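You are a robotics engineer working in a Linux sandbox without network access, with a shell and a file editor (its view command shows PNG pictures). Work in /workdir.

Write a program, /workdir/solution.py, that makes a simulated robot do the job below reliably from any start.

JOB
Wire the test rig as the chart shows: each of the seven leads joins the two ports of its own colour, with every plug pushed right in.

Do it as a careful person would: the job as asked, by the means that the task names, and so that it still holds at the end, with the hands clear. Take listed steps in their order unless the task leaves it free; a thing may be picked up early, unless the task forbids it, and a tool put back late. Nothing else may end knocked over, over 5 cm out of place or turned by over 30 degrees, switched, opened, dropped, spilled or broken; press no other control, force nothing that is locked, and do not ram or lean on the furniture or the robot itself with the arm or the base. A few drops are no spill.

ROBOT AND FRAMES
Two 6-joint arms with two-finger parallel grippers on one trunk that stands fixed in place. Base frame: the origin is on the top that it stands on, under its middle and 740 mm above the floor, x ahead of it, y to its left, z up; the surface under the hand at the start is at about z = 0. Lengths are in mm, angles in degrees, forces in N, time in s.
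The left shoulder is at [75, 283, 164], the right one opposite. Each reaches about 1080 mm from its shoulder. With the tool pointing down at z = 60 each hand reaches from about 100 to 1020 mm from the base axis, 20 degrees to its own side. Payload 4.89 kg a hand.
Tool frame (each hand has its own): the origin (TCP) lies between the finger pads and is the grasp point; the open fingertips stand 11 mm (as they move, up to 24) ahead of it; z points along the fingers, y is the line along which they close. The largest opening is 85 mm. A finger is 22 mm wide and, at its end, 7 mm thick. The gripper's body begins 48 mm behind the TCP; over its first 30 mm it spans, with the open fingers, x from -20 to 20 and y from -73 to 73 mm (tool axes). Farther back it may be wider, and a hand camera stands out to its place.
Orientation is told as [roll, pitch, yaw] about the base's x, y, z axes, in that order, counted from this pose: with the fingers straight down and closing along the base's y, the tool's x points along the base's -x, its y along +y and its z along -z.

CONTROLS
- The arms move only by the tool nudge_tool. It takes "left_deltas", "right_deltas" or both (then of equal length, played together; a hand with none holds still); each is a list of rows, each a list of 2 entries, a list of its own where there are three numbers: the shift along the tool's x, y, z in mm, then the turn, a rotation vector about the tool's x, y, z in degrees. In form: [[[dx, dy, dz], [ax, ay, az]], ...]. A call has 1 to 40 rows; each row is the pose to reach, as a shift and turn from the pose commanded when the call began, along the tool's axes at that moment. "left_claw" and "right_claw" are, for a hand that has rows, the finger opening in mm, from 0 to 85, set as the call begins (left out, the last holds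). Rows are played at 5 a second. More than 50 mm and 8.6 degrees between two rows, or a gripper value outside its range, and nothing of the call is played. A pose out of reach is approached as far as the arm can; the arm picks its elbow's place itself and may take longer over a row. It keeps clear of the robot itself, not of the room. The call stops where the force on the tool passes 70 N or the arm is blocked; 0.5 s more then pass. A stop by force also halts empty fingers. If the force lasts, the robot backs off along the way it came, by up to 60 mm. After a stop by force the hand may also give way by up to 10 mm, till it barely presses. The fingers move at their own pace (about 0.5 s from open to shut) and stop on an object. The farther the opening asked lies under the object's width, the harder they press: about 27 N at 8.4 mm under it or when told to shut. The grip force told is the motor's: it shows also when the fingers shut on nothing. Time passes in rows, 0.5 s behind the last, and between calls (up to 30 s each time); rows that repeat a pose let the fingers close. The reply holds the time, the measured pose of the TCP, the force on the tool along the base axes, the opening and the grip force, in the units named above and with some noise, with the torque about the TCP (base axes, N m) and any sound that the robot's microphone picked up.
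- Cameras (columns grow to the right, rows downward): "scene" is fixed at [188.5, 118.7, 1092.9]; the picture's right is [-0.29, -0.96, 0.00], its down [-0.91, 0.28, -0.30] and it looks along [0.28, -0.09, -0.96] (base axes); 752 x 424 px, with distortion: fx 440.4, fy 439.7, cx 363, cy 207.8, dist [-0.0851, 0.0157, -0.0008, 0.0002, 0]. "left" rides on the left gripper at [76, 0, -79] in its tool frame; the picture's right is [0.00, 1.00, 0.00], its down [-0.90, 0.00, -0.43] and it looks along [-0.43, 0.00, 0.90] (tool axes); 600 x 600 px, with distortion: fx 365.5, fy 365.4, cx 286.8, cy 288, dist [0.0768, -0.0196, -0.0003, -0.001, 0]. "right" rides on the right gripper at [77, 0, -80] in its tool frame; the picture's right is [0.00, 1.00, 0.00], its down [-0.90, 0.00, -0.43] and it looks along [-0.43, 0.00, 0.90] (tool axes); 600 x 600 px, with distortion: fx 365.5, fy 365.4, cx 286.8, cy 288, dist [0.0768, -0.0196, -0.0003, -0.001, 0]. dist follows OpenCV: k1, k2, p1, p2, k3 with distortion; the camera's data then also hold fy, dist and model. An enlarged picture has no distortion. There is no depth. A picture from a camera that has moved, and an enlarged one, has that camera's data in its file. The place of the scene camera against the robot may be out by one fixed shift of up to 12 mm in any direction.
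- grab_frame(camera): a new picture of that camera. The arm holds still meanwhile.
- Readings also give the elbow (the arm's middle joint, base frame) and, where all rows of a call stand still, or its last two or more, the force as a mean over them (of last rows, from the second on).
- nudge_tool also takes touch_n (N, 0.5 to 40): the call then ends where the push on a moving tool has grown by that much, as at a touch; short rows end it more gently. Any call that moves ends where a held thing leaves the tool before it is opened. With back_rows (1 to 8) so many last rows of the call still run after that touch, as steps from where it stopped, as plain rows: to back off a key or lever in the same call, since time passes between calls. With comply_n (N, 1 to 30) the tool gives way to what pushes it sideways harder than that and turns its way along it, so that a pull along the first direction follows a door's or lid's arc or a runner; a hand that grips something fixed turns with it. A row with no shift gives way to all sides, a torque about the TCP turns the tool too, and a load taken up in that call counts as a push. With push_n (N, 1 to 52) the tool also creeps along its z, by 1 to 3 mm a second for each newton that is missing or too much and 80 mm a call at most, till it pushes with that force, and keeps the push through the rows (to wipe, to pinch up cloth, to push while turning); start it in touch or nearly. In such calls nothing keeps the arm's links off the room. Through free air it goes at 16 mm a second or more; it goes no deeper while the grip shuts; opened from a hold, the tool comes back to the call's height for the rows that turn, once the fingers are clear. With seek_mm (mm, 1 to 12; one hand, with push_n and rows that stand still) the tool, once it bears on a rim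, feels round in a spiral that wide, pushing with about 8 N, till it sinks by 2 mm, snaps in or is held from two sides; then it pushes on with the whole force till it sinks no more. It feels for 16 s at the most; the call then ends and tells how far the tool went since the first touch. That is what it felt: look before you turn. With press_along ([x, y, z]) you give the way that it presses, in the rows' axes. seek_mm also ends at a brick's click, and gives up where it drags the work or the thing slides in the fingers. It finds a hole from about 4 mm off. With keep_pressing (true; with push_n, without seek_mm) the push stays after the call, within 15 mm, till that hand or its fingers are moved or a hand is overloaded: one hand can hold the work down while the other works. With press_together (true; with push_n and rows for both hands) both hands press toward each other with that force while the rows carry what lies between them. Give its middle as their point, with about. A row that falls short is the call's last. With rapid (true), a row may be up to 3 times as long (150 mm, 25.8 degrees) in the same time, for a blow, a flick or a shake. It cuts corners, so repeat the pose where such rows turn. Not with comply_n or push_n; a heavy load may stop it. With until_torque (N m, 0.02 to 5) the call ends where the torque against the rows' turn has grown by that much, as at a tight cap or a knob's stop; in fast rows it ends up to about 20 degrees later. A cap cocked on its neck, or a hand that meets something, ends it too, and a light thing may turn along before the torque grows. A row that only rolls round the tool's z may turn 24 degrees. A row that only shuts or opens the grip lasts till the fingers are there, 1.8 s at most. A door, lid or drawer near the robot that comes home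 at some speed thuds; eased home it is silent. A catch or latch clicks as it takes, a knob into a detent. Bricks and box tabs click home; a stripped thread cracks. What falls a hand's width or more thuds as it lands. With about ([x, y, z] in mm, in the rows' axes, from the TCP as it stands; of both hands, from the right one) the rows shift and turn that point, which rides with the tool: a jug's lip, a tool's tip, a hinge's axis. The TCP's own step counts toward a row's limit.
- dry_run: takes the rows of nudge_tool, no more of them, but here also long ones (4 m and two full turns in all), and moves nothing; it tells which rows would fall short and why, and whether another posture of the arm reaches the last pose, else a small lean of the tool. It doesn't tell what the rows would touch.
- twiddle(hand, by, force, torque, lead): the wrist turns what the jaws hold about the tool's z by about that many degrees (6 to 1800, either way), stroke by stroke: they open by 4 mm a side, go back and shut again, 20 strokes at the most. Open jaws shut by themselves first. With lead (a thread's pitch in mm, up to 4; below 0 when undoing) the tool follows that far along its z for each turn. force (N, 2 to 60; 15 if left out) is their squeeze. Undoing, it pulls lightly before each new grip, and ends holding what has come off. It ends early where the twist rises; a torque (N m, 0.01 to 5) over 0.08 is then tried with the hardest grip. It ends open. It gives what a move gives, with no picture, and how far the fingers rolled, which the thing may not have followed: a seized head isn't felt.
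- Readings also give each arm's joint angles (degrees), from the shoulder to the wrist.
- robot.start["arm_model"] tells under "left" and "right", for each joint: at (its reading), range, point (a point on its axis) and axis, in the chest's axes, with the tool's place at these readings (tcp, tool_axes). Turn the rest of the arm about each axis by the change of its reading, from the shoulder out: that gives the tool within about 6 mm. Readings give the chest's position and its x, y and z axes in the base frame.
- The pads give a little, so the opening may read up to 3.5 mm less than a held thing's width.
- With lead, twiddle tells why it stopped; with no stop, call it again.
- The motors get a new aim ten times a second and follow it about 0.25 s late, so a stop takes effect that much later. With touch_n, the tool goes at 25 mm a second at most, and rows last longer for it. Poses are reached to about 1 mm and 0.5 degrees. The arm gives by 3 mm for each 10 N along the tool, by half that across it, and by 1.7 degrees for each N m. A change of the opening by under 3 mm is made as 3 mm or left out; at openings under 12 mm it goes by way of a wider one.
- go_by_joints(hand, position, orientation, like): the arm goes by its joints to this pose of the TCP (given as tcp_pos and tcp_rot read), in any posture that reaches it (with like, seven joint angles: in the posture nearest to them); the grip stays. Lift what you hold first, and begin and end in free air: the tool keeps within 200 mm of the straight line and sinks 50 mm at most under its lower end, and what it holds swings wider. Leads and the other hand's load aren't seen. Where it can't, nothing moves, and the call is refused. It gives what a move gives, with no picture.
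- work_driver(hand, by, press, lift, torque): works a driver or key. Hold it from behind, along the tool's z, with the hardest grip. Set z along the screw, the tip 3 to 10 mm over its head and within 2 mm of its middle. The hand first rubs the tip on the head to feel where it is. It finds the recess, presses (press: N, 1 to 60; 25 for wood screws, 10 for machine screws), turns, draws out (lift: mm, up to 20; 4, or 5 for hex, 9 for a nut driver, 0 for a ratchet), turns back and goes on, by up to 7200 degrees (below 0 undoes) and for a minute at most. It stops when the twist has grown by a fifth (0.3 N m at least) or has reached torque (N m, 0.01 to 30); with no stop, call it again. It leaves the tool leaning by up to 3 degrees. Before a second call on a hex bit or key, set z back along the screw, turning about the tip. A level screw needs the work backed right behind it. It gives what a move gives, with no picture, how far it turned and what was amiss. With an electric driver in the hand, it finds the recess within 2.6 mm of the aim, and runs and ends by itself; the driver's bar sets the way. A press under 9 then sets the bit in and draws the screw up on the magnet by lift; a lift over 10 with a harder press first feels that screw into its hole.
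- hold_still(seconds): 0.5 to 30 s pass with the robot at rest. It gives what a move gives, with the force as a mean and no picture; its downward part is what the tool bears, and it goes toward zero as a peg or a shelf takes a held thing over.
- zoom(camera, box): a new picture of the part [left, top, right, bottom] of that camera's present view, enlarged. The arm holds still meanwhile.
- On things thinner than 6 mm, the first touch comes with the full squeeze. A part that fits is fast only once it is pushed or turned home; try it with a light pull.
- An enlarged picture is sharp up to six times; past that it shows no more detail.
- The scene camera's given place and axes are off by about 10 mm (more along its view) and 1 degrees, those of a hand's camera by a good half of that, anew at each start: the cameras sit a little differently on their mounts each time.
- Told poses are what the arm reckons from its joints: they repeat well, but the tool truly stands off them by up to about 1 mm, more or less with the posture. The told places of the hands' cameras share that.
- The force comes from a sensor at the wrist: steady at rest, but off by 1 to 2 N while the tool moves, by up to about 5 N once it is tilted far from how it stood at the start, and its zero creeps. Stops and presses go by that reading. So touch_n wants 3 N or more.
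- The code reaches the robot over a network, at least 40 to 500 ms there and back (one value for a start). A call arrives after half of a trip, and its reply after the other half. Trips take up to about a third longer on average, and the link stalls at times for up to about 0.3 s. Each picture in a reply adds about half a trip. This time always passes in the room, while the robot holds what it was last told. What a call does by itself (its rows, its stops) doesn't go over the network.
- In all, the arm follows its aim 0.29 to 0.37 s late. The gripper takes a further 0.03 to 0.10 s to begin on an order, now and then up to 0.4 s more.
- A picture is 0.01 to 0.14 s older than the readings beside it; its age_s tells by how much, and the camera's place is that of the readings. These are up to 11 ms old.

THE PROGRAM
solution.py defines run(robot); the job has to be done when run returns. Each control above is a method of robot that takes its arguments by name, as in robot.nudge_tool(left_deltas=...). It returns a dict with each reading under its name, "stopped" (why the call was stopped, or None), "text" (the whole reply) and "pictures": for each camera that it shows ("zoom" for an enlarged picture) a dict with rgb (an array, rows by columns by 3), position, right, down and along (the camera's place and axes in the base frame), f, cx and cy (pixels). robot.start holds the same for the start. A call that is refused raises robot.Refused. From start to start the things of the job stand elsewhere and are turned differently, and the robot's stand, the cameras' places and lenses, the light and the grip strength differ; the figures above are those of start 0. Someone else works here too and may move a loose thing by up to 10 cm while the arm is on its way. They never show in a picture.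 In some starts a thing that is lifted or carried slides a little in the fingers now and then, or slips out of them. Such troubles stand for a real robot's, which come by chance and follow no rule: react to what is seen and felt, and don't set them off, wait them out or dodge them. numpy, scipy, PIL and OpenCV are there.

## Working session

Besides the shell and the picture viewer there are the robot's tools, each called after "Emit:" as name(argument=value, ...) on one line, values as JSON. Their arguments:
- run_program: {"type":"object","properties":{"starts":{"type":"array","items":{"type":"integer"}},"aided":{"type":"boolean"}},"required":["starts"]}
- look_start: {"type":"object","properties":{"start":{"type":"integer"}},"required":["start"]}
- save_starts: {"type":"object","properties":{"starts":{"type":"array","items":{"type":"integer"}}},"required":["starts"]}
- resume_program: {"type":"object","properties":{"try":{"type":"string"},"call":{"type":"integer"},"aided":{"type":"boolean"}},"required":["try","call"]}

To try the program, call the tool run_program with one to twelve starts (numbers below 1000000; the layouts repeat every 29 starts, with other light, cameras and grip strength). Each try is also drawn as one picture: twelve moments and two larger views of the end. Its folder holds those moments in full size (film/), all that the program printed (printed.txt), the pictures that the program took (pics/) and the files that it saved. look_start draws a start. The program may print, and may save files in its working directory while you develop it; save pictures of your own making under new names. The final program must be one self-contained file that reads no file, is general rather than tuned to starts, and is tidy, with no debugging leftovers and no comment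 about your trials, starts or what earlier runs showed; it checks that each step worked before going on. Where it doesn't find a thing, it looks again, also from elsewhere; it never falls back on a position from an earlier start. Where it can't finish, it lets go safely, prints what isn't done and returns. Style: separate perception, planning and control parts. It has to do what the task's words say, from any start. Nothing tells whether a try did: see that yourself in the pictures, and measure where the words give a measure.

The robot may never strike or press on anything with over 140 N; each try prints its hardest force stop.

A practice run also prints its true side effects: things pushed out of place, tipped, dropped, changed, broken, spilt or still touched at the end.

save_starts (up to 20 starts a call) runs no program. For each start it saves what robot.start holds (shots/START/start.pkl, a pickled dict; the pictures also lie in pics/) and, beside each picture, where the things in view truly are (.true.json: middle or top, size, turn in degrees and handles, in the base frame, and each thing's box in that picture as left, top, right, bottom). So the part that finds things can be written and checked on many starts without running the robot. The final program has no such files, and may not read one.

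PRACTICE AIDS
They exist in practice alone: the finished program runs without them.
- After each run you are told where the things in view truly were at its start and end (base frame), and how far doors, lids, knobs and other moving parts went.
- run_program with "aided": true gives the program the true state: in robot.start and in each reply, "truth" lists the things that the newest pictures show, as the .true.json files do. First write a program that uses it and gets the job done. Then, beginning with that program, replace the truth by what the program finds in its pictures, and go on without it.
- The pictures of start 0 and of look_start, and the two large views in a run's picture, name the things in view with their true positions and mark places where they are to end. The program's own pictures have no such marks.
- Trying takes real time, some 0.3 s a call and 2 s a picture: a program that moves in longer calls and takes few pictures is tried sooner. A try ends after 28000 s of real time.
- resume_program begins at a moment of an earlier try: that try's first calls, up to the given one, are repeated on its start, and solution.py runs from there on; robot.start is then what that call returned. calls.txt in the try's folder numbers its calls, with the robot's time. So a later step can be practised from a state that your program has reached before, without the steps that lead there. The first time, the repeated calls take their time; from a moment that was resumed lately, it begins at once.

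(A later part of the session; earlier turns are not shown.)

```bash
cd /workdir && ls && wc -l src/* && cat src/10_base.py src/20_view.py src/30_table.py
```

```text
__pycache__
anom.py
build.py
calls.py
core.py
dev.py
exp1.py
exp2.py
exp3.py
exp4.py
exp5.py
exp6.py
exp7.py
exp8.py
exp9.py
held.pkl
keep_026.py
lib0.py
lib1.py
mont.py
old
old2
old3
pics
ports.pkl
qs.py
rec.py
rigs.py
runs
shifts.pkl
shots
solution.py
src
start0
stops.py
t1.py
t10.py
t11.py
t12.py
t13.py
t14.py
t15.py
t16.py
t17.py
t18.py
t19.py
t2.py
t20.py
t21.py
t22.py
t3.py
t4.py
t5.py
t6.py
t7.py
t8.py
t9.py
tops.py
track.py
v
verify.py
zs.py
  110 src/10_base.py
  195 src/20_view.py
  218 src/30_table.py
  134 src/35_fit.py
  131 src/40_room.py
  155 src/50_plan.py
  160 src/60_control.py
  228 src/65_handle.py
   68 src/70_ports.py
  124 src/80_work.py
   15 src/90_run.py
 1538 total
"""Wire the test rig: push both plugs of each lead into the two ports of its colour.

Lengths are in mm, angles in degrees and forces in N; places are in the base frame.
"""
from dataclasses import dataclass, field, replace

import cv2
import numpy as np
from scipy import ndimage
from scipy.optimize import least_squares
from scipy.spatial.transform import Rotation


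# =============================================================================
# The parts, the hand, and geometry
# =============================================================================

@dataclass(frozen=True)
class Kind:
    """A kind of plug: a boot, a body and a pin, one behind the other."""
    width: float
    height: float
    pin_width: float
    pin_height: float
    pin_length: float
    collar: float = 0.0             # length of the metal ring that ends the body
    dent: float = 0.0               # how much of each side is hidden in the pads

    @property
    def flat(self):
        return self.width > self.height

    @property
    def held(self):
        return replace(self, dent=0.5 if self.flat else 0.4)


PHONO = Kind(11.3, 11.3, 3.0, 3.0, 9.2, collar=4.0)
KINDS = {
    "purple": Kind(16.0, 9.0, 12.0, 4.5, 8.0),
    "black": Kind(10.0, 10.0, 5.3, 5.3, 8.5),
    "yellow": PHONO,
    "white": PHONO,
    "red": PHONO,
    "blue": Kind(20.0, 10.0, 14.0, 4.5, 8.0),
    "green": Kind(9.0, 9.0, 3.2, 3.2, 13.5),
}
BODY, BOOT, CORD = 28.7, 9.2, 4.0   # body length, boot length, cord thickness
BOOT_WIDTHS = (5.2, 7.6)            # at the cord and at the body
PATCH = (28.0, 24.0)                # the coloured patch round a port
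PORT_HEIGHT = 42.0                  # above the table
HUES = {"red": 5, "yellow": 50, "green": 130, "blue": 220, "purple": 275}

SERVES = {"left": ("purple", "black", "yellow", "white"), "right": ("red", "blue", "green")}
OUTWARD = {"left": 1.0, "right": -1.0}
FINGER_TIP = 24.0                   # ahead of the TCP, at small openings
FINGER_HALF = 11.0                  # half a finger's width
FINGER_THICK = 7.0
LENS = np.array([77.0, 0.0, -80.0])           # the hand camera, in the tool frame
LENS_AXIS = np.array([-0.43, 0.0, 0.903])

ARM_FOOT = np.array([60.0, 420.0, 164.0])     # the left arm's first joint, at shoulder height
UPPER_ARM, FOREARM = 425.0, 392.0
WRIST = (127.0, 100.0, 242.0)       # the links from the forearm's end to the TCP
TOOL_OFFSET = 134.0                 # of the tool from the first joint's plane, toward the other arm
HOME_LANE = ARM_FOOT[1] - TOOL_OFFSET         # at this y the arm takes up the least room sideways
LEAST_SPAN = 159.0                  # from the shoulder to the forearm's end, with the elbow fully bent
SIDE_ROOM = 208.0                   # free beyond the outermost ports, up to the wall and the rack
RIG_LENGTH = 773.0                  # between its outermost ports
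RIG_HEIGHTS = (132.0, 162.0, 102.0)           # the speaker, the monitor, and the other devices,
RIG_STEPS = (49.5, 161.5)                     # which meet this far from the rightmost port

LOW, SLIDE, HIGH = 10.0, 17.0, 58.0           # lifts that clear lying cords, lying plugs, and seated plugs
DEEPER = 8.0                        # a grip that much deeper than one on the table slips less

AHEAD, LEFT, UP = np.eye(3)


def from_rpy(rpy):
    """The tool's axes for a reading of roll, pitch and yaw."""
    return Rotation.from_euler("xyz", rpy, degrees=True).as_matrix() @ np.diag([-1.0, 1.0, -1.0])


def attitude(tilt=0.0, yaw=0.0, roll=0.0):
    """Tool axes with the fingers pointing down and, by tilt, ahead along yaw."""
    return from_rpy([roll, -tilt, yaw])


def turn(rotvec):
    return Rotation.from_rotvec(rotvec, degrees=True).as_matrix()


def turn_between(axes, other):
    """The rotation vector, in the first frame, that leads to the second."""
    return Rotation.from_matrix(axes.T @ other).as_rotvec(degrees=True)


def heading(yaw):
    yaw = np.radians(yaw)
    return np.stack([np.cos(yaw), np.sin(yaw), np.zeros_like(yaw)], -1)


def wrap(angle):
    return (angle + 180.0) % 360.0 - 180.0


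def ramp(value, low, high):
    return np.clip((value - low) / (high - low), 0.0, 1.0)


# =============================================================================
# Perception: cameras and ports
# =============================================================================

class View:
    """A picture with the pose of its camera, corrected for how the camera sits on its mount."""

    def __init__(self, picture, mount, fingers=()):
        self.rgb = picture["rgb"]
        self.fingers = fingers
        self.told_place = np.array(picture["position"], float)
        told = np.array([picture["right"], picture["down"], picture["along"]], float).T
        self.told_axes = Rotation.from_matrix(told).as_matrix()
        self.focal = np.array([picture["f"], picture.get("fy", picture["f"])], float)
        self.centre = np.array([picture["cx"], picture["cy"]], float) - 0.5
        self.dist = picture.get("dist", np.zeros(5))
        self.remount(mount)

    def remount(self, mount):
        self.place = self.told_place + self.told_axes @ mount[:3]
        self.axes = self.told_axes @ turn(mount[3:])

    def project(self, points):
        local = (np.asarray(points, float) - self.place) @ self.axes
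        depth = np.maximum(local[..., 2], 1.0)
        x, y = local[..., 0] / depth, local[..., 1] / depth
        k1, k2, p1, p2, k3 = self.dist
        r2 = np.minimum(x * x + y * y, 2.0)
        gain = 1 + r2 * (k1 + r2 * (k2 + r2 * k3))
        bent = np.stack([x * gain + 2 * p1 * x * y + p2 * (r2 + 2 * x * x),
                         y * gain + 2 * p2 * x * y + p1 * (r2 + 2 * y * y)], -1)
        return bent * self.focal + self.centre

    def sample(self, grid):
        """The colours at a two-dimensional grid of points, and which of them are in the picture."""
        pixels = self.project(grid).astype(np.float32)
        inside = np.all((pixels >= 1) & (pixels <= np.array(self.rgb.shape[1::-1]) - 2), -1)
        colours = cv2.remap(self.rgb, pixels, None, cv2.INTER_LINEAR, borderMode=cv2.BORDER_REPLICATE)
        return colours.astype(np.float32), inside

    def behind(self, solids, grid):
        """Which points of a grid are hidden by the solids, each of which is given by its corners."""
        mask = np.zeros(self.rgb.shape[:2], np.uint8)
        for corners in solids:
            cv2.fillConvexPoly(mask, cv2.convexHull(self.project(corners).astype(np.int32)), 1)
        return cv2.remap(mask, self.project(grid).astype(np.float32), None, cv2.INTER_NEAREST) > 0


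def plane_grid(origin, down, across, rows, columns):
    """Points of a plane: rows are offsets along down, columns offsets along across."""
    return (np.asarray(origin, float) + np.multiply.outer(rows, down)[:, None]
            + np.multiply.outer(columns, across)[None, :])


def steps(half, step):
    count = int(round(half / step))
    return np.arange(-count, count + 1) * step


def peak_offset(before, at, after):
    """Where a parabola through three neighbouring values has its top, in steps from the middle."""
    return float(np.clip(0.5 * (before - after) / min(before - 2 * at + after, -1e-9), -1, 1))


def hue_and_saturation(rgb):
    hsv = cv2.cvtColor(np.asarray(rgb, np.float32).reshape(-1, 1, 3), cv2.COLOR_RGB2HSV)
    return hsv[:, 0, 0].reshape(rgb.shape[:-1]), hsv[:, 0, 1].reshape(rgb.shape[:-1])


def framed_holes(view, face_x):
    """Points of the upright plane at face_x that look like a rectangle with a hole in its middle."""
    step = 0.5
    grid = plane_grid([face_x, view.place[1], PORT_HEIGHT], UP, LEFT, steps(40, step), steps(300, step))
    image, inside = view.sample(grid)
    image = np.sqrt(cv2.GaussianBlur(image, (0, 0), 1.0))
    inside = cv2.erode(inside.astype(np.uint8), np.ones((7, 7))) > 0
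    upright = np.linalg.norm(cv2.Sobel(image, -1, 1, 0), axis=2) * inside
    level = np.linalg.norm(cv2.Sobel(image, -1, 0, 1), axis=2) * inside
    hole = 2 * cv2.blur(np.hypot(upright, level), (17, 17))
    side_edges = cv2.dilate(np.maximum(upright - level, 0), np.ones((1, 5)))
    top_edges = cv2.dilate(np.maximum(level - upright, 0), np.ones((5, 1)))
    best = np.zeros(hole.shape, np.float32)
    for scale in 1.08 ** np.arange(-3, 4):
        a, b = (int(round(scale * size / 2 / step)) for size in PATCH)
        sides = cv2.erode(side_edges, np.ones((int(1.3 * b) | 1, 1)))
        tops = cv2.erode(top_edges, np.ones((1, int(1.3 * a) | 1)))
        score = np.min([np.roll(sides, a, 1), np.roll(sides, -a, 1),
                        np.roll(tops, b, 0), np.roll(tops, -b, 0), hole], 0)
        best = np.maximum(best, cv2.GaussianBlur(score, (0, 0), 1.5))
    return grid[(best == ndimage.maximum_filter(best, 49)) & (best > 1.0)]


def symmetry_centre(view, point):
    """The centre of the point-symmetric pattern near a point of the panel, and how symmetric it is."""
    step = 0.2
    point = np.array(point, float)
    for reach in (15, 4, 4):
        image, inside = view.sample(plane_grid(point, UP, LEFT, steps(14.5, step), steps(17, step)))
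        image = cv2.GaussianBlur(image, (0, 0), 1) - cv2.GaussianBlur(image, (0, 0), 8)
        turned = np.ascontiguousarray(image[::-1, ::-1][reach:-reach, reach:-reach])
        match = cv2.matchTemplate(image, turned, cv2.TM_CCOEFF_NORMED)
        row, column = np.add(np.unravel_index(match[1:-1, 1:-1].argmax(), (2 * reach - 1,) * 2), 1)
        point[1] += (column - reach + peak_offset(*match[row, column - 1:column + 2])) * step / 2
        point[2] += (row - reach + peak_offset(*match[row - 1:row + 2, column])) * step / 2
    return point, match.max() * inside.all()


def patch_colour(view, point):
    """The name of the colour above and below a port's hole."""
    rows = np.array([-8.0, -7.0, -6.0, 6.0, 7.0, 8.0])
    colours, _ = view.sample(plane_grid(point, UP, LEFT, rows, steps(9, 1.0)))
    table = np.median(view.rgb[:len(view.rgb) // 3].reshape(-1, 3), 0) + 1.0
    colour = np.median(colours.reshape(-1, 3), 0) / table
    hue, saturation = hue_and_saturation(colour)
    if saturation > 0.35:
        return min(HUES, key=lambda name: abs(wrap(hue - HUES[name])))
    return "white" if colour.mean() > 0.6 else "black"


def ports_in(view, face_x):
    """The colours and centres of the ports that a picture shows, if the rig's face is at face_x."""
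    centres = [symmetry_centre(view, guess) for guess in framed_holes(view, face_x)]
    return [(patch_colour(view, point), point) for point, symmetry in centres if symmetry > 0.8]


@dataclass(eq=False)
class Port:
    colour: str
    place: np.ndarray
    sightings: list = field(default_factory=list)       # pairs of a view and a pixel

    @property
    def kind(self):
        return KINDS[self.colour]


class PortMap:
    """The ports as one hand's camera sees them, solved together with that camera's mount."""

    def __init__(self):
        self.face_x = None
        self.mount = np.zeros(6)
        self.views = []
        self.ports = []

    def add(self, view):
        self.views.append(view)
        faces = [self.face_x] if self.ports else view.place[0] + 100.0 * 1.12 ** np.arange(13)
        for colour, point in max((ports_in(view, face_x) for face_x in faces), key=len):
            known = [p for p in self.ports if p.colour == colour and abs(p.place[1] - point[1]) < 45]
            if not known:
                known = [Port(colour, point)]
                self.ports += known
            known[0].sightings.append((view, view.project(point)))
        if self.ports:
            self.solve()

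    def solve(self):
        seen = {view: [] for view in self.views}
        for index, port in enumerate(self.ports):
            for view, pixel in port.sightings:
                seen[view].append((index, *pixel))
        seen = {view: np.array(rows) for view, rows in seen.items() if rows}

        def errors(unknowns):
            mount, places = unknowns[:6], unknowns[6:].reshape(-1, 3)
            parts = [mount / [8, 8, 12, 1, 1, 1], (places[:, 0] - places[:, 0].mean()) / 20,
                     [(places[:, 2].mean() - PORT_HEIGHT) / 10]]
            for view, rows in seen.items():
                view.remount(mount)
                parts.append((view.project(places[rows[:, 0].astype(int)]) - rows[:, 1:]).ravel() / 0.4)
            return np.concatenate(parts)

        start = np.concatenate([self.mount] + [port.place for port in self.ports])
        result = least_squares(errors, start, loss="soft_l1", f_scale=2.0, x_scale="jac", max_nfev=60)
        self.mount = result.x[:6]
        for port, place in zip(self.ports, result.x[6:].reshape(-1, 3)):
            port.place = place
        self.face_x = float(np.median([port.place[0] for port in self.ports]))
        self.error = float(np.sqrt(np.mean(result.fun[7 + len(self.ports):] ** 2))) * 0.4

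    def of_colour(self, colour):
        """The two ports of a colour that were seen most often, the left one first."""
        ports = sorted((p for p in self.ports if p.colour == colour), key=lambda p: -len(p.sightings))
        return sorted(ports[:2], key=lambda p: -p.place[1])

    def lacks(self, colours, sightings):
        """The colours that don't have two ports which were seen so often."""
        return [colour for colour in colours
                if sum(len(port.sightings) >= sightings for port in self.of_colour(colour)) < 2]

    def table_z(self):
        return float(np.median([port.place[2] for port in self.ports])) - PORT_HEIGHT


# =============================================================================
# Perception: the leads on the table
# =============================================================================

@dataclass(eq=False)
class Plug:
    """A plug: the middle of its body's front end, and the direction in which it points."""
    colour: str
    front: np.ndarray
    yaw: float
    score: float = 1.0

    @property
    def kind(self):
        return KINDS[self.colour]

    @property
    def middle(self):
        return self.at(-BODY / 2)

    def at(self, ahead):
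        return self.front + ahead * heading(self.yaw)

    def corners(self):
        """A box round the plug, wide enough to cover its blurred picture."""
        kind = self.kind
        return np.array([self.at(along) + side * (kind.width / 2 + 2.5) * heading(self.yaw + 90.0) + up * UP
                         for along in (-BODY - BOOT, kind.pin_length + 2.0) for side in (-1, 1)
                         for up in (-0.4 * kind.height, 0.5 * kind.height)])


def disc(radius):
    return cv2.getStructuringElement(cv2.MORPH_ELLIPSE, (2 * radius + 1,) * 2)


def blobs(strength, low, high, edge=0.35):
    """The patches whose peak strength lies above low to high, each out to where it has faded."""
    peak = cv2.dilate(strength.astype(np.float32), disc(3)) + 1e-6
    return ramp(strength / peak, edge, edge + 0.3) * ramp(peak, low, high)


def lead_colours(image, valid):
    """How much each cell of a top view looks like each lead, going by the table's colour round it."""
    rows, columns = image.shape[:2]
    nearest = ndimage.distance_transform_edt(~valid, return_distances=False, return_indices=True)
    filled = np.where(valid[..., None], image, cv2.blur(image, (9, 9))[tuple(nearest)])
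    padded = np.pad(filled.astype(np.uint8), ((30, 30), (30, 30), (0, 0)), mode="reflect")
    table = cv2.medianBlur(padded, 61)[30:30 + rows, 30:30 + columns].astype(np.float32) + 4.0
    ratio = (cv2.GaussianBlur(image, (0, 0), 0.5) + 4.0) / table
    hue, saturation = hue_and_saturation(ratio)
    chroma = saturation * np.sqrt(ratio.max(2))
    nearest_hue = np.abs(wrap(hue[..., None] - np.array(list(HUES.values())))).argmin(2)
    shares = {name: blobs(chroma * (nearest_hue == index), 0.19, 0.27) for index, name in enumerate(HUES)}
    grey = 1.0 - np.minimum(sum(shares.values()), 1.0)
    light = ratio.mean(2)
    headroom = np.clip(256.0 / table.mean(2) - 1.0, 0.06, 0.3)
    shine = grey * np.maximum(light - 1.0, 0.0) / headroom
    crisp = (shine > 0.5) * (light - cv2.GaussianBlur(light, (0, 0), 2.0)) / headroom
    shares["white"] = blobs(shine, 0.55, 0.75, 0.2) * ramp(cv2.dilate(crisp, disc(5)), 0.15, 0.25)
    dark = grey * (1.0 - light)
    shares["black"] = cv2.morphologyEx(ramp(dark, 0.38, 0.52) * ramp(cv2.dilate(dark, disc(5)), 0.56, 0.64),
                                       cv2.MORPH_CLOSE, disc(2))
    return {name: (share * valid).astype(np.float32) for name, share in shares.items()}


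def plug_template(kind):
    """Weights over a plug's surroundings, in mm cells: plus on its colour, minus where that ends."""
    width = kind.width
    along, across = np.meshgrid(np.arange(-48.0, 22.0), np.abs(steps(width / 2 + 4.0, 1.0)), indexing="ij")
    body = (along > -BODY) & (along < -kind.collar)
    behind = along < -BODY
    regions = ((1.0, body & (across < 2.5)),
               (2.0, body & (across > 2.5) & (across < width / 2 - 0.2)),
               (0.5, behind & (across < 2.5)),
               (-1.0, body & (across > width / 2 + 0.2)),
               (-0.7, behind & (across > 3.5) & (across < width / 2 + 1)),
               (-0.7, (along > 0) & (along < 6) & (across > 2.5) & (across < width / 2 + 1)),
               (-0.7, (along > kind.pin_length + 1) & (across < 2.5)))
    weights = sum(weight * region / region.sum() for weight, region in regions)
    return (weights / np.abs(weights).sum()).astype(np.float32)


@dataclass
class Layer:
    """Values over a level plane, in cells of a millimetre."""
    origin: np.ndarray
    cells: np.ndarray

    def read(self, points):
        """The values at a two-dimensional grid of points."""
        cells = (points[..., 1::-1] - self.origin[1::-1]).astype(np.float32)
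        return cv2.remap(self.cells, cells, None, cv2.INTER_LINEAR)

    def blurred(self, sigma):
        return Layer(self.origin, cv2.GaussianBlur(self.cells, (0, 0), sigma))

    def total(self, points, yaw, along, across):
        """For each of the points, the sum over the cells at these offsets from it."""
        offsets = plane_grid(np.zeros(3), heading(yaw), heading(yaw + 90.0), along, across).reshape(1, -1, 3)
        return self.read(np.reshape(points, (-1, 1, 3)) + offsets).sum(1)


@dataclass
class Surroundings:
    """Where there may be something near a plug."""
    lying: Layer
    hanging: Layer
    foreign: Layer                  # at any height, and not of the plug's own lead


class Table:
    """The leads in front of the rig, as seen in pictures from above."""

    BITS = {name: 1 << index for index, name in enumerate(KINDS)}
    ANY_LEAD, SEEN, BARE, BESIDE = 127, 128, 256, 512

    def __init__(self, views, corner, far_corner, filled):
        seated = [Plug(port.colour, port.place, 0.0).corners() for port in filled]
        self.origin = np.array([*corner, 4.0])
        counts = np.subtract(far_corner, corner).astype(int)
        grid = plane_grid(self.origin, AHEAD, LEFT, *map(np.arange, counts))
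        sums, weights = np.zeros((2, len(KINDS), *counts), np.float32)
        self.marks = []             # for each picture, its camera's place and the bits of each cell
        for view in views:
            image, inside = view.sample(grid)
            valid = inside & ~view.behind(view.fingers, grid)
            if not valid.any():
                continue
            part = ndimage.find_objects(valid.astype(np.uint8))[0]
            shares = lead_colours(image[part], valid[part])
            bare = 1.0 - np.minimum(sum(shares.values()), 1.0)
            weight = np.exp(-np.sum((grid[part] - view.place)[..., :2] ** 2, 2) / 130.0 ** 2)
            weight *= valid[part] & ~view.behind(seated, grid[part])
            bits = np.zeros(counts, np.uint16)
            for index, name in enumerate(KINDS):
                sums[index][part] += weight * (shares[name] - bare)
                weights[index][part] += weight * np.maximum(shares[name] + bare, 0.1)
                bits[part] |= cv2.dilate((shares[name] > 0.35).astype(np.uint16), disc(1)) * self.BITS[name]
            bits = np.where(bits, bits, self.BARE) | self.SEEN | self.BESIDE
            self.marks.append((view.place, (bits * valid).astype(np.uint16)))
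        # Plus one for the colour, minus one for the bare table, zero where something may cover it.
        self.evidence = {name: Layer(self.origin, cells) for name, cells in zip(KINDS, sums / (weights + 1e-6))}

    def match(self, colour, middle, yaws, reach):
        """The plug that fits best with its body near a point. In doubt, it points toward the rig."""
        kind = KINDS[colour]
        template = plug_template(kind)
        along = np.arange(-48.0 - reach, 22.0 + reach) + BODY / 2
        across = steps(template.shape[1] // 2 + reach, 1.0)
        fits = np.array([cv2.matchTemplate(
            self.evidence[colour].read(plane_grid(middle, heading(yaw), heading(yaw + 90.0), along, across)),
            template, cv2.TM_CCORR) - 0.06 * ramp(abs(wrap(yaw)), 90.0, 150.0) for yaw in yaws])
        i, j, k = np.add(np.unravel_index(fits[1:-1, 1:-1, 1:-1].argmax(), np.subtract(fits.shape, 2)), 1)
        yaw = yaws[i] + (yaws[1] - yaws[0]) * peak_offset(*fits[i - 1:i + 2, j, k])
        front = (middle + (j - reach + BODY / 2 + peak_offset(*fits[i, j - 1:j + 2, k])) * heading(yaw)
                 + (k - reach + peak_offset(*fits[i, j, k - 1:k + 2])) * heading(yaw + 90.0))
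        return Plug(colour, np.array([*front[:2], kind.height / 2]), float(wrap(yaw)), float(fits[i, j, k]))

    def plugs(self, colour):
        """What may be loose plugs of a colour, the clearest first."""
        thick = cv2.GaussianBlur(np.maximum(self.evidence[colour].cells, 0.0), (0, 0), 4.0)
        rows, columns = np.nonzero((thick == ndimage.maximum_filter(thick, 17)) & (thick > 0.36))
        found = []
        for i in np.argsort(-thick[rows, columns])[:12]:
            rough = self.match(colour, self.origin + [rows[i], columns[i], 0.0], steps(190, 10.0), 11)
            found.append(self.match(colour, rough.middle, rough.yaw + steps(10, 2.0), 4))
        plugs = []
        for plug in sorted(found, key=lambda plug: -plug.score):
            if plug.score > 0.35 and all(np.linalg.norm(plug.middle - other.middle) > 10 for other in plugs):
                plugs.append(plug)
        return plugs

    def trace_cord(self, plug, length, step=4.0):
        """Points along the cord behind a plug, each with the direction that leads to the plug."""
        evidence = self.evidence[plug.colour].blurred(1.0)
        point, yaw, trace = plug.at(-BODY - BOOT), plug.yaw, []
        bends = steps(30, 3.0)
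        for _ in range(int(length / step)):
            rays = point - heading(yaw + bends)[:, None] * np.arange(2.0, 15.0, 2.0)[None, :, None]
            fits = evidence.read(rays).mean(1)
            best = np.argmax(fits - 0.2 * (bends / 30) ** 2)
            if fits[best] < -0.3:
                break
            yaw += bends[best]
            point = point - step * heading(yaw)
            trace.append((np.array([*point[:2], CORD / 2]), yaw))
        return trace

    def marks_round(self, plug):
        """The pictures' marks, with the plug's outline struck out of BESIDE."""
        corners = plug.corners()
        for place, bits in self.marks:
            on_plane = place + (corners - place) * (self.origin[2] - place[2]) / (corners[:, 2:] - place[2])
            outline = cv2.convexHull(np.rint(on_plane - self.origin)[:, 1::-1].astype(np.int32))
            yield place, bits & cv2.fillConvexPoly(np.full(bits.shape, 1023, np.uint16), outline, 1023 - self.BESIDE)

    def surroundings(self, plug, radius=170):
        """Carve out, height by height, all the room through which some picture shows the bare table."""
        marks = list(self.marks_round(plug))
        origin, size = plug.middle - radius, (2 * radius, 2 * radius)
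        lying, hanging, foreign = np.zeros((3, *size), bool)
        for height in np.arange(2.0, PORT_HEIGHT + 5.0, 2.0):
            once, twice = np.zeros((2, *size), np.uint16)
            for place, bits in marks:
                scale = (place[2] - self.origin[2]) / (place[2] - height)
                x, y, _ = place + (origin - place) * scale - self.origin
                bits = cv2.warpAffine(bits, np.array([[scale, 0, y], [0, scale, x]]), size,
                                      flags=cv2.INTER_NEAREST | cv2.WARP_INVERSE_MAP)
                twice |= once & bits
                once |= bits
            leads = np.where(twice & self.SEEN, twice, once) & self.ANY_LEAD
            leads[(once & self.BARE > 0) | (once & self.BESIDE == 0)] = 0
            unseen = once & self.SEEN == 0
            (lying if height < SLIDE - 2.0 else hanging)[unseen | (leads > 0)] = True
            foreign |= unseen | (leads | self.BITS[plug.colour] != self.BITS[plug.colour])
        return Surroundings(*(Layer(origin, cells.astype(np.float32)) for cells in (lying, hanging, foreign)))
```

```bash
cd /workdir && cat src/40_room.py src/50_plan.py
```

```text
# =============================================================================
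# Planning: room for the arms
# =============================================================================

def arm_joints(side, place, axes):
    """Where the elbow and the forearm's end are for a pose of the tool, and how far the arm is stretched."""
    outward = OUTWARD[side]
    foot = ARM_FOOT * [1.0, outward, 1.0]
    wrist = place - WRIST[2] * axes[:, 2] - foot
    offset = np.arcsin(min(TOOL_OFFSET / np.hypot(*wrist[:2]), 1.0))
    yaw = np.degrees(np.arctan2(wrist[1], wrist[0]) + outward * offset)
    ahead, left = heading(yaw), heading(yaw + 90.0)
    link = np.cross(axes[:, 2], left)
    end = wrist - WRIST[1] * link / np.linalg.norm(link) + WRIST[0] * outward * left
    span = np.hypot(end @ ahead, end[2])
    bend = np.arccos(np.clip((UPPER_ARM ** 2 + span ** 2 - FOREARM ** 2) / (2 * UPPER_ARM * span), -1, 1))
    rise = np.arctan2(end[2], end @ ahead) + bend
    elbow = UPPER_ARM * (np.cos(rise) * ahead + np.sin(rise) * UP) + (end @ left) * left
    return foot + elbow, foot + end, span


def finger_outline(opening, sign):
    """Corner points of one finger with its links, in the tool frame."""
    inner = opening / 2 - 0.5
    levels = [(FINGER_HALF + 1, FINGER_THICK + 2, FINGER_TIP + 1), (FINGER_HALF + 4, 24.0, 5.0), (20.0, 45.0, -40.0)]
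    return np.array([[a * x, sign * y, z] for x, thick, z in levels for a in (-1, 1) for y in (inner, inner + thick)])


def hand_sections(opening):
    """The hand from the wrist to the fingertips: the tool's z, with the half widths along x and y there."""
    half = opening / 2
    return np.array([(-150.0, 53, 35), (-81.2, 53, 35), (-81.1, 37, 35), (-81.0, 20, 45), (-48.0, 20, 73),
                     (-15.0, 15, half + 32), (5.0, FINGER_HALF, half + 20),
                     (FINGER_TIP, FINGER_HALF, half + FINGER_THICK)])


def hand_outline(opening):
    """Corner points of the fingers, the gripper's body and its camera, in the tool frame."""
    boxes = [(0.0, *section) for section in hand_sections(opening)] + [(LENS[0], LENS[2] + 10, 25, 25)]
    return np.array([[middle + a * x, b * y, z] for middle, z, x, y in boxes for a in (-1, 1) for b in (-1, 1)])


def camera_on(target, distance, axes):
    """The tool pose that puts the target in the middle of the hand's picture."""
    return target - axes @ (LENS + distance * LENS_AXIS), axes


def pose_over(point, yaw, tilt, tip_z):
    """The tool's pose with its z through the point and the fingertips down to the height tip_z."""
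    axes, lean = attitude(tilt, yaw), np.radians(tilt)
    height = tip_z + FINGER_TIP * np.cos(lean) + (FINGER_HALF - 1.0) * abs(np.sin(lean))
    return point - axes[:, 2] * (height - point[2]) / np.cos(lean), axes


def pose_at_port(port, setback, tilt, deeper=0.0):
    """The tool's pose with the fingers round a plug that is right in, that far behind its body's front."""
    return pose_over(port.place - setback * AHEAD, 0.0, tilt, port.place[2] - port.kind.height / 2 - deeper)


class Room:
    """What one arm has to keep off: the rig, the plugs in it, the wall or the rack at its side, and itself."""

    def __init__(self, side, port_map, filled):
        self.side, self.map, self.filled = side, port_map, filled

    def end(self):
        """The y of the outermost port."""
        return max((port.place[1] for port in self.map.ports), key=lambda y: y * OUTWARD[self.side])

    def clears_itself(self, place, axes):
        return arm_joints(self.side, place, axes)[2] > LEAST_SPAN

    def clears_side(self, place, axes):
        elbow, wrist, _ = arm_joints(self.side, place, axes)
        limit = self.end() * OUTWARD[self.side] + SIDE_ROOM
        if self.side == "left" and elbow[1] + 68.0 > limit:
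            return False
        return wrist[1] * OUTWARD[self.side] + 75.0 < limit

    def clears_rig(self, place, axes, opening, margin=3.5):
        x, y, z = (place + hand_outline(opening) @ axes.T).T
        right_end = self.end() - RIG_LENGTH * (self.side == "left")
        heights = np.take(RIG_HEIGHTS, np.searchsorted(np.add(RIG_STEPS, [-margin, margin]), y - right_end))
        return not np.any((x > self.map.face_x - margin) & (z < heights))

    def clears_plugs(self, place, axes, opening):
        sections = hand_sections(opening).T
        for port in self.filled:
            if abs(port.place[1] - place[1]) < 90.0:
                half = port.kind.width / 2
                points = port.place + [(-back, side * min(half, 41.0 - back), up) for back in (8, 18, 28, 38)
                                       for side in (-1, 0, 1) for up in (-4, 4)]
                x, y, z = ((points - place) @ axes).T
                if np.any((np.abs(x) < np.interp(z, *sections[:2]) + 2.0) & (z < FINGER_TIP + 2.0)
                          & (np.abs(y) < np.interp(z, *sections[::2]) + 2.0)):
                    return False
        return True

    def allows(self, place, axes, opening):
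        """Whether the hand can work at that pose."""
        return (self.clears_rig(place, axes, opening) and self.clears_itself(place, axes)
                and self.clears_side(place, axes) and self.clears_plugs(place, axes, opening))

    def allows_push(self, port, place, axes, margin=4.5):
        """Whether the hand can bring a plug to the port and push it in, up to that pose."""
        return (self.clears_rig(place, axes, port.kind.width + 8.0, margin) and self.clears_side(place, axes)
                and self.clears_itself(place - (port.kind.pin_length + 6.0) * AHEAD, axes))

    def stances(self, port, deeper=0.0):
        """The setbacks and tilts with which a plug can be pushed into the port, each after its cost."""
        return sorted((abs(tilt - 12) / 4 + abs(setback - 20) / 2, setback, tilt)
                      for setback in (16.0, 19.0, 22.0, 25.0, 28.0) for tilt in (0, 4, 8, 12, 15, 18, 21)
                      if self.allows_push(port, *pose_at_port(port, setback, tilt, deeper)))

    def raised(self, place, axes):
        """The pose, raised as far as the elbow needs."""
        while not self.clears_itself(place, axes):
            place = place + 4.0 * UP
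        return place, axes

    def nearest_fit(self, place, axes):
        """A pose to look from, shifted toward the home lane and raised as far as the arm needs."""
        place = np.array(place, float)
        lane = HOME_LANE * OUTWARD[self.side] + WRIST[2] * axes[1, 2]
        for y in np.linspace(place[1], lane, 20):
            place[1] = y
            if self.clears_side(place, axes):
                break
        return self.raised(place, axes)


# =============================================================================
# Planning: what to take next, how, and where to bring it
# =============================================================================

@dataclass
class Hold:
    """A way to take hold of something that lies on the table."""
    point: np.ndarray               # on the thing's axis, midway between the pads
    yaw: float
    tilt: float
    opening: float
    cost: float = 0.0
    entry: np.ndarray = field(default_factory=lambda: np.zeros(3))      # to where nothing hangs in the way

    def pose(self, lift=0.0, offset=0.0):
        """The tool's pose with the fingertips that far above the table."""
        place, axes = pose_over(self.point, self.yaw, self.tilt, 0.0)
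        return place + lift * UP + offset, axes


@dataclass
class Step:
    """Take a plug, and either put it into a port or lay it down where it is easier to take."""
    plug: Plug
    hold: Hold
    cost: float
    port: Port = None
    goal: Hold = None


class Planner:
    """Plans for one loose plug. Costs are in square millimetres of things in the way, or as much in trouble."""

    def __init__(self, room, table, plug, port, failures):
        self.room, self.table, self.plug, self.port = room, table, plug, port
        self.stances = room.stances(port)
        self.near = table.surroundings(plug)
        self.failures = [step for step in failures if step.plug.colour == plug.colour]

    def footing(self, point, yaw, width):
        """The opening with which the fingers meet the least on the table, and its cost."""
        options = []
        for gap in (5.0, 3.5, 2.0):
            across = np.arange(width / 2 + 2.0, width / 2 + gap + FINGER_THICK + 0.5)
            area = self.near.lying.total(point, yaw, steps(FINGER_HALF, 1.0), np.r_[-across, across])[0]
            options.append((area + 5.0 - gap, width + 2 * gap))
        cost, opening = min(options)
        tried = sum(np.linalg.norm(step.hold.point - point) < 5.0 for step in self.failures)
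        return opening, cost + 15.0 * tried

    def entries(self, point, yaw):
        """Offsets at which shut fingers can come down, and the plug can go up, past the hanging cords."""
        plug, hanging = self.plug, self.near.hanging
        offsets = plane_grid(np.zeros(3), heading(yaw), heading(yaw + 90.0), steps(36, 6.0), steps(36, 4.0))
        tip = plug.at(plug.kind.pin_length)
        offsets = offsets[offsets[..., 0] < max(self.room.map.face_x - 30.0 - tip[0], 0.1)]
        costs = (0.15 * np.linalg.norm(offsets, axis=1)
                 + 0.30 * hanging.total(point + offsets, yaw, steps(12, 1.0), steps(7, 1.0))
                 + 0.03 * hanging.total(point + offsets, yaw, steps(15, 1.0), steps(13, 1.0))
                 + 0.05 * hanging.total(plug.front + offsets, plug.yaw, np.arange(-BODY, plug.kind.pin_length),
                                        steps(plug.kind.width / 2, 1.0)))
        return [(costs[index], offsets[index]) for index in np.argsort(costs)[:40]]

    def workable(self, holds):
        """The holds that the arm has room for, each with its way in, the cheapest first."""
        entries, found = {}, []
        for hold in sorted(holds, key=lambda hold: hold.cost):
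            if len(found) == 4:
                break
            if not all(self.room.allows(*hold.pose(lift), hold.opening) for lift in (0.0, SLIDE)):
                continue
            spot = (*hold.point, hold.yaw)
            if spot not in entries:
                entries[spot] = self.entries(hold.point, hold.yaw)
            for cost, entry in entries[spot]:
                if all(self.room.allows(*hold.pose(LOW, entry * share), hold.opening) for share in (1.0, 0.5)):
                    found.append(replace(hold, cost=hold.cost + cost, entry=entry))
                    break
        return sorted(found, key=lambda hold: hold.cost)

    def insertion(self):
        """The best way to put the plug into its port, if there is one."""
        plug, holds = self.plug, []
        for extra, setback, tilt in self.stances:
            opening, cost = self.footing(plug.at(-setback), plug.yaw, plug.kind.width)
            holds.append(Hold(plug.at(-setback), plug.yaw, tilt, opening, cost + extra))
        tried = sum(np.linalg.norm(step.plug.middle - plug.middle) < 30.0 for step in self.failures if step.port)
        return next((Step(plug, hold, hold.cost + 12.0 * tried, self.port) for hold in self.workable(holds)), None)

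    def shift(self):
        """The best way to bring the plug to a better place, by its body or by its cord, if there is one."""
        plug = self.plug
        spots = [(plug.at(-setback), plug.yaw, plug.kind.width, abs(setback - 16) / 4) for setback in range(4, 33, 4)]
        spots += [(point, yaw, CORD + 3.0, 12.0 + index)
                  for index, (point, yaw) in enumerate(self.table.trace_cord(plug, 160.0)[2::2])]
        holds = []
        for point, yaw, width, extra in spots:
            opening, cost = self.footing(point, yaw, width)
            holds += [Hold(point, wrap(yaw + half_turn), tilt, opening, cost + extra + abs(tilt) / 5)
                      for half_turn in (0.0, 180.0) if abs(wrap(yaw + half_turn)) < 110.0
                      for tilt in (20, 10, 0, -10, -20, -30)]
        return min(filter(None, map(self.shift_with, self.workable(holds))), key=lambda step: step.cost, default=None)

    def shift_with(self, hold):
        """The step that brings the plug to the freest place that this hold can bring it to."""
        plug = self.plug
        offsets = plane_grid(np.zeros(3), AHEAD, LEFT, steps(120, 10.0), steps(80, 10.0)).reshape(-1, 3)
        lengths = np.linalg.norm(offsets, axis=1)
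        lead = np.linalg.norm(hold.point - plug.middle)
        if lead > BODY:             # held by its cord, the plug trails behind the hand
            pulls = (lengths > 45.0) & (lengths < 85.0) & (offsets @ (hold.point - plug.middle) > 0.3 * lengths * lead)
            offsets, lengths, swing = offsets[pulls], lengths[pulls], 0.0
            middles = hold.point + offsets * (1.0 - lead / lengths[:, None])
            yaws = np.degrees(np.arctan2(-offsets[:, 1], -offsets[:, 0]))
        else:
            offsets, lengths = offsets[lengths > 25.0], lengths[lengths > 25.0]
            swing = float(np.clip(-plug.yaw, -30.0, 30.0))
            middles, yaws = plug.middle + offsets, np.full(len(offsets), plug.yaw + swing)
        crowding = (self.near.foreign.blurred(14.0).read(middles[None])[0]
                    + 0.3 * self.near.lying.blurred(14.0).read(middles[None])[0])
        costs = 60.0 * crowding + 0.03 * lengths + np.abs(yaws) / 30.0
        tilt = max(min((tilt for _, setback, tilt in self.stances if setback < 26.0), default=0), 10)
        for index in np.argsort(costs):
            goal = replace(hold, point=hold.point + offsets[index], yaw=hold.yaw + swing)
            later = Hold(middles[index] - 18.0 * AHEAD, yaws[index], tilt, plug.kind.width + 10.0)
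            if (middles[index, 0] < self.room.map.face_x - 60.0 and self.room.allows(*later.pose(), later.opening)
                    and self.room.allows(*goal.pose(), goal.opening)):
                return Step(plug, hold, 20.0 + hold.cost + costs[index], goal=goal)
        return None


def harm(step, loose):
    """How much the cord that will hang from the step's port gets in the way of the other loose plugs."""
    return sum(6.0 * np.exp(-((plug.middle[1] - step.port.place[1]) / 22.0) ** 2)
               for plug in loose if plug is not step.plug)


def next_step(rooms, table, loose, free, failures):
    """The step to take now. A plug that can't go in from where it lies is moved before it gets hemmed in."""
    options = []
    for colour, ports in free.items():
        plugs = sorted((plug for plug in loose if plug.colour == colour), key=lambda plug: -plug.middle[1])
        if len(plugs) < len(ports):
            ports = sorted(ports, key=lambda port: sum(abs(port.place[1] - plug.middle[1]) for plug in plugs))
        for plug, port in zip(plugs, ports):
            planner = Planner(rooms[colour], table, plug, port, failures)
            step = planner.insertion()
            if step:
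                options.append((step.cost + harm(step, loose), step))
            shift = planner.shift() if not step or step.cost > 20.0 else None
            if shift:
                options.append((shift.cost if step else shift.cost - 35.0, shift))
    return min(options, key=lambda option: option[0], default=(None, None))[1]
```

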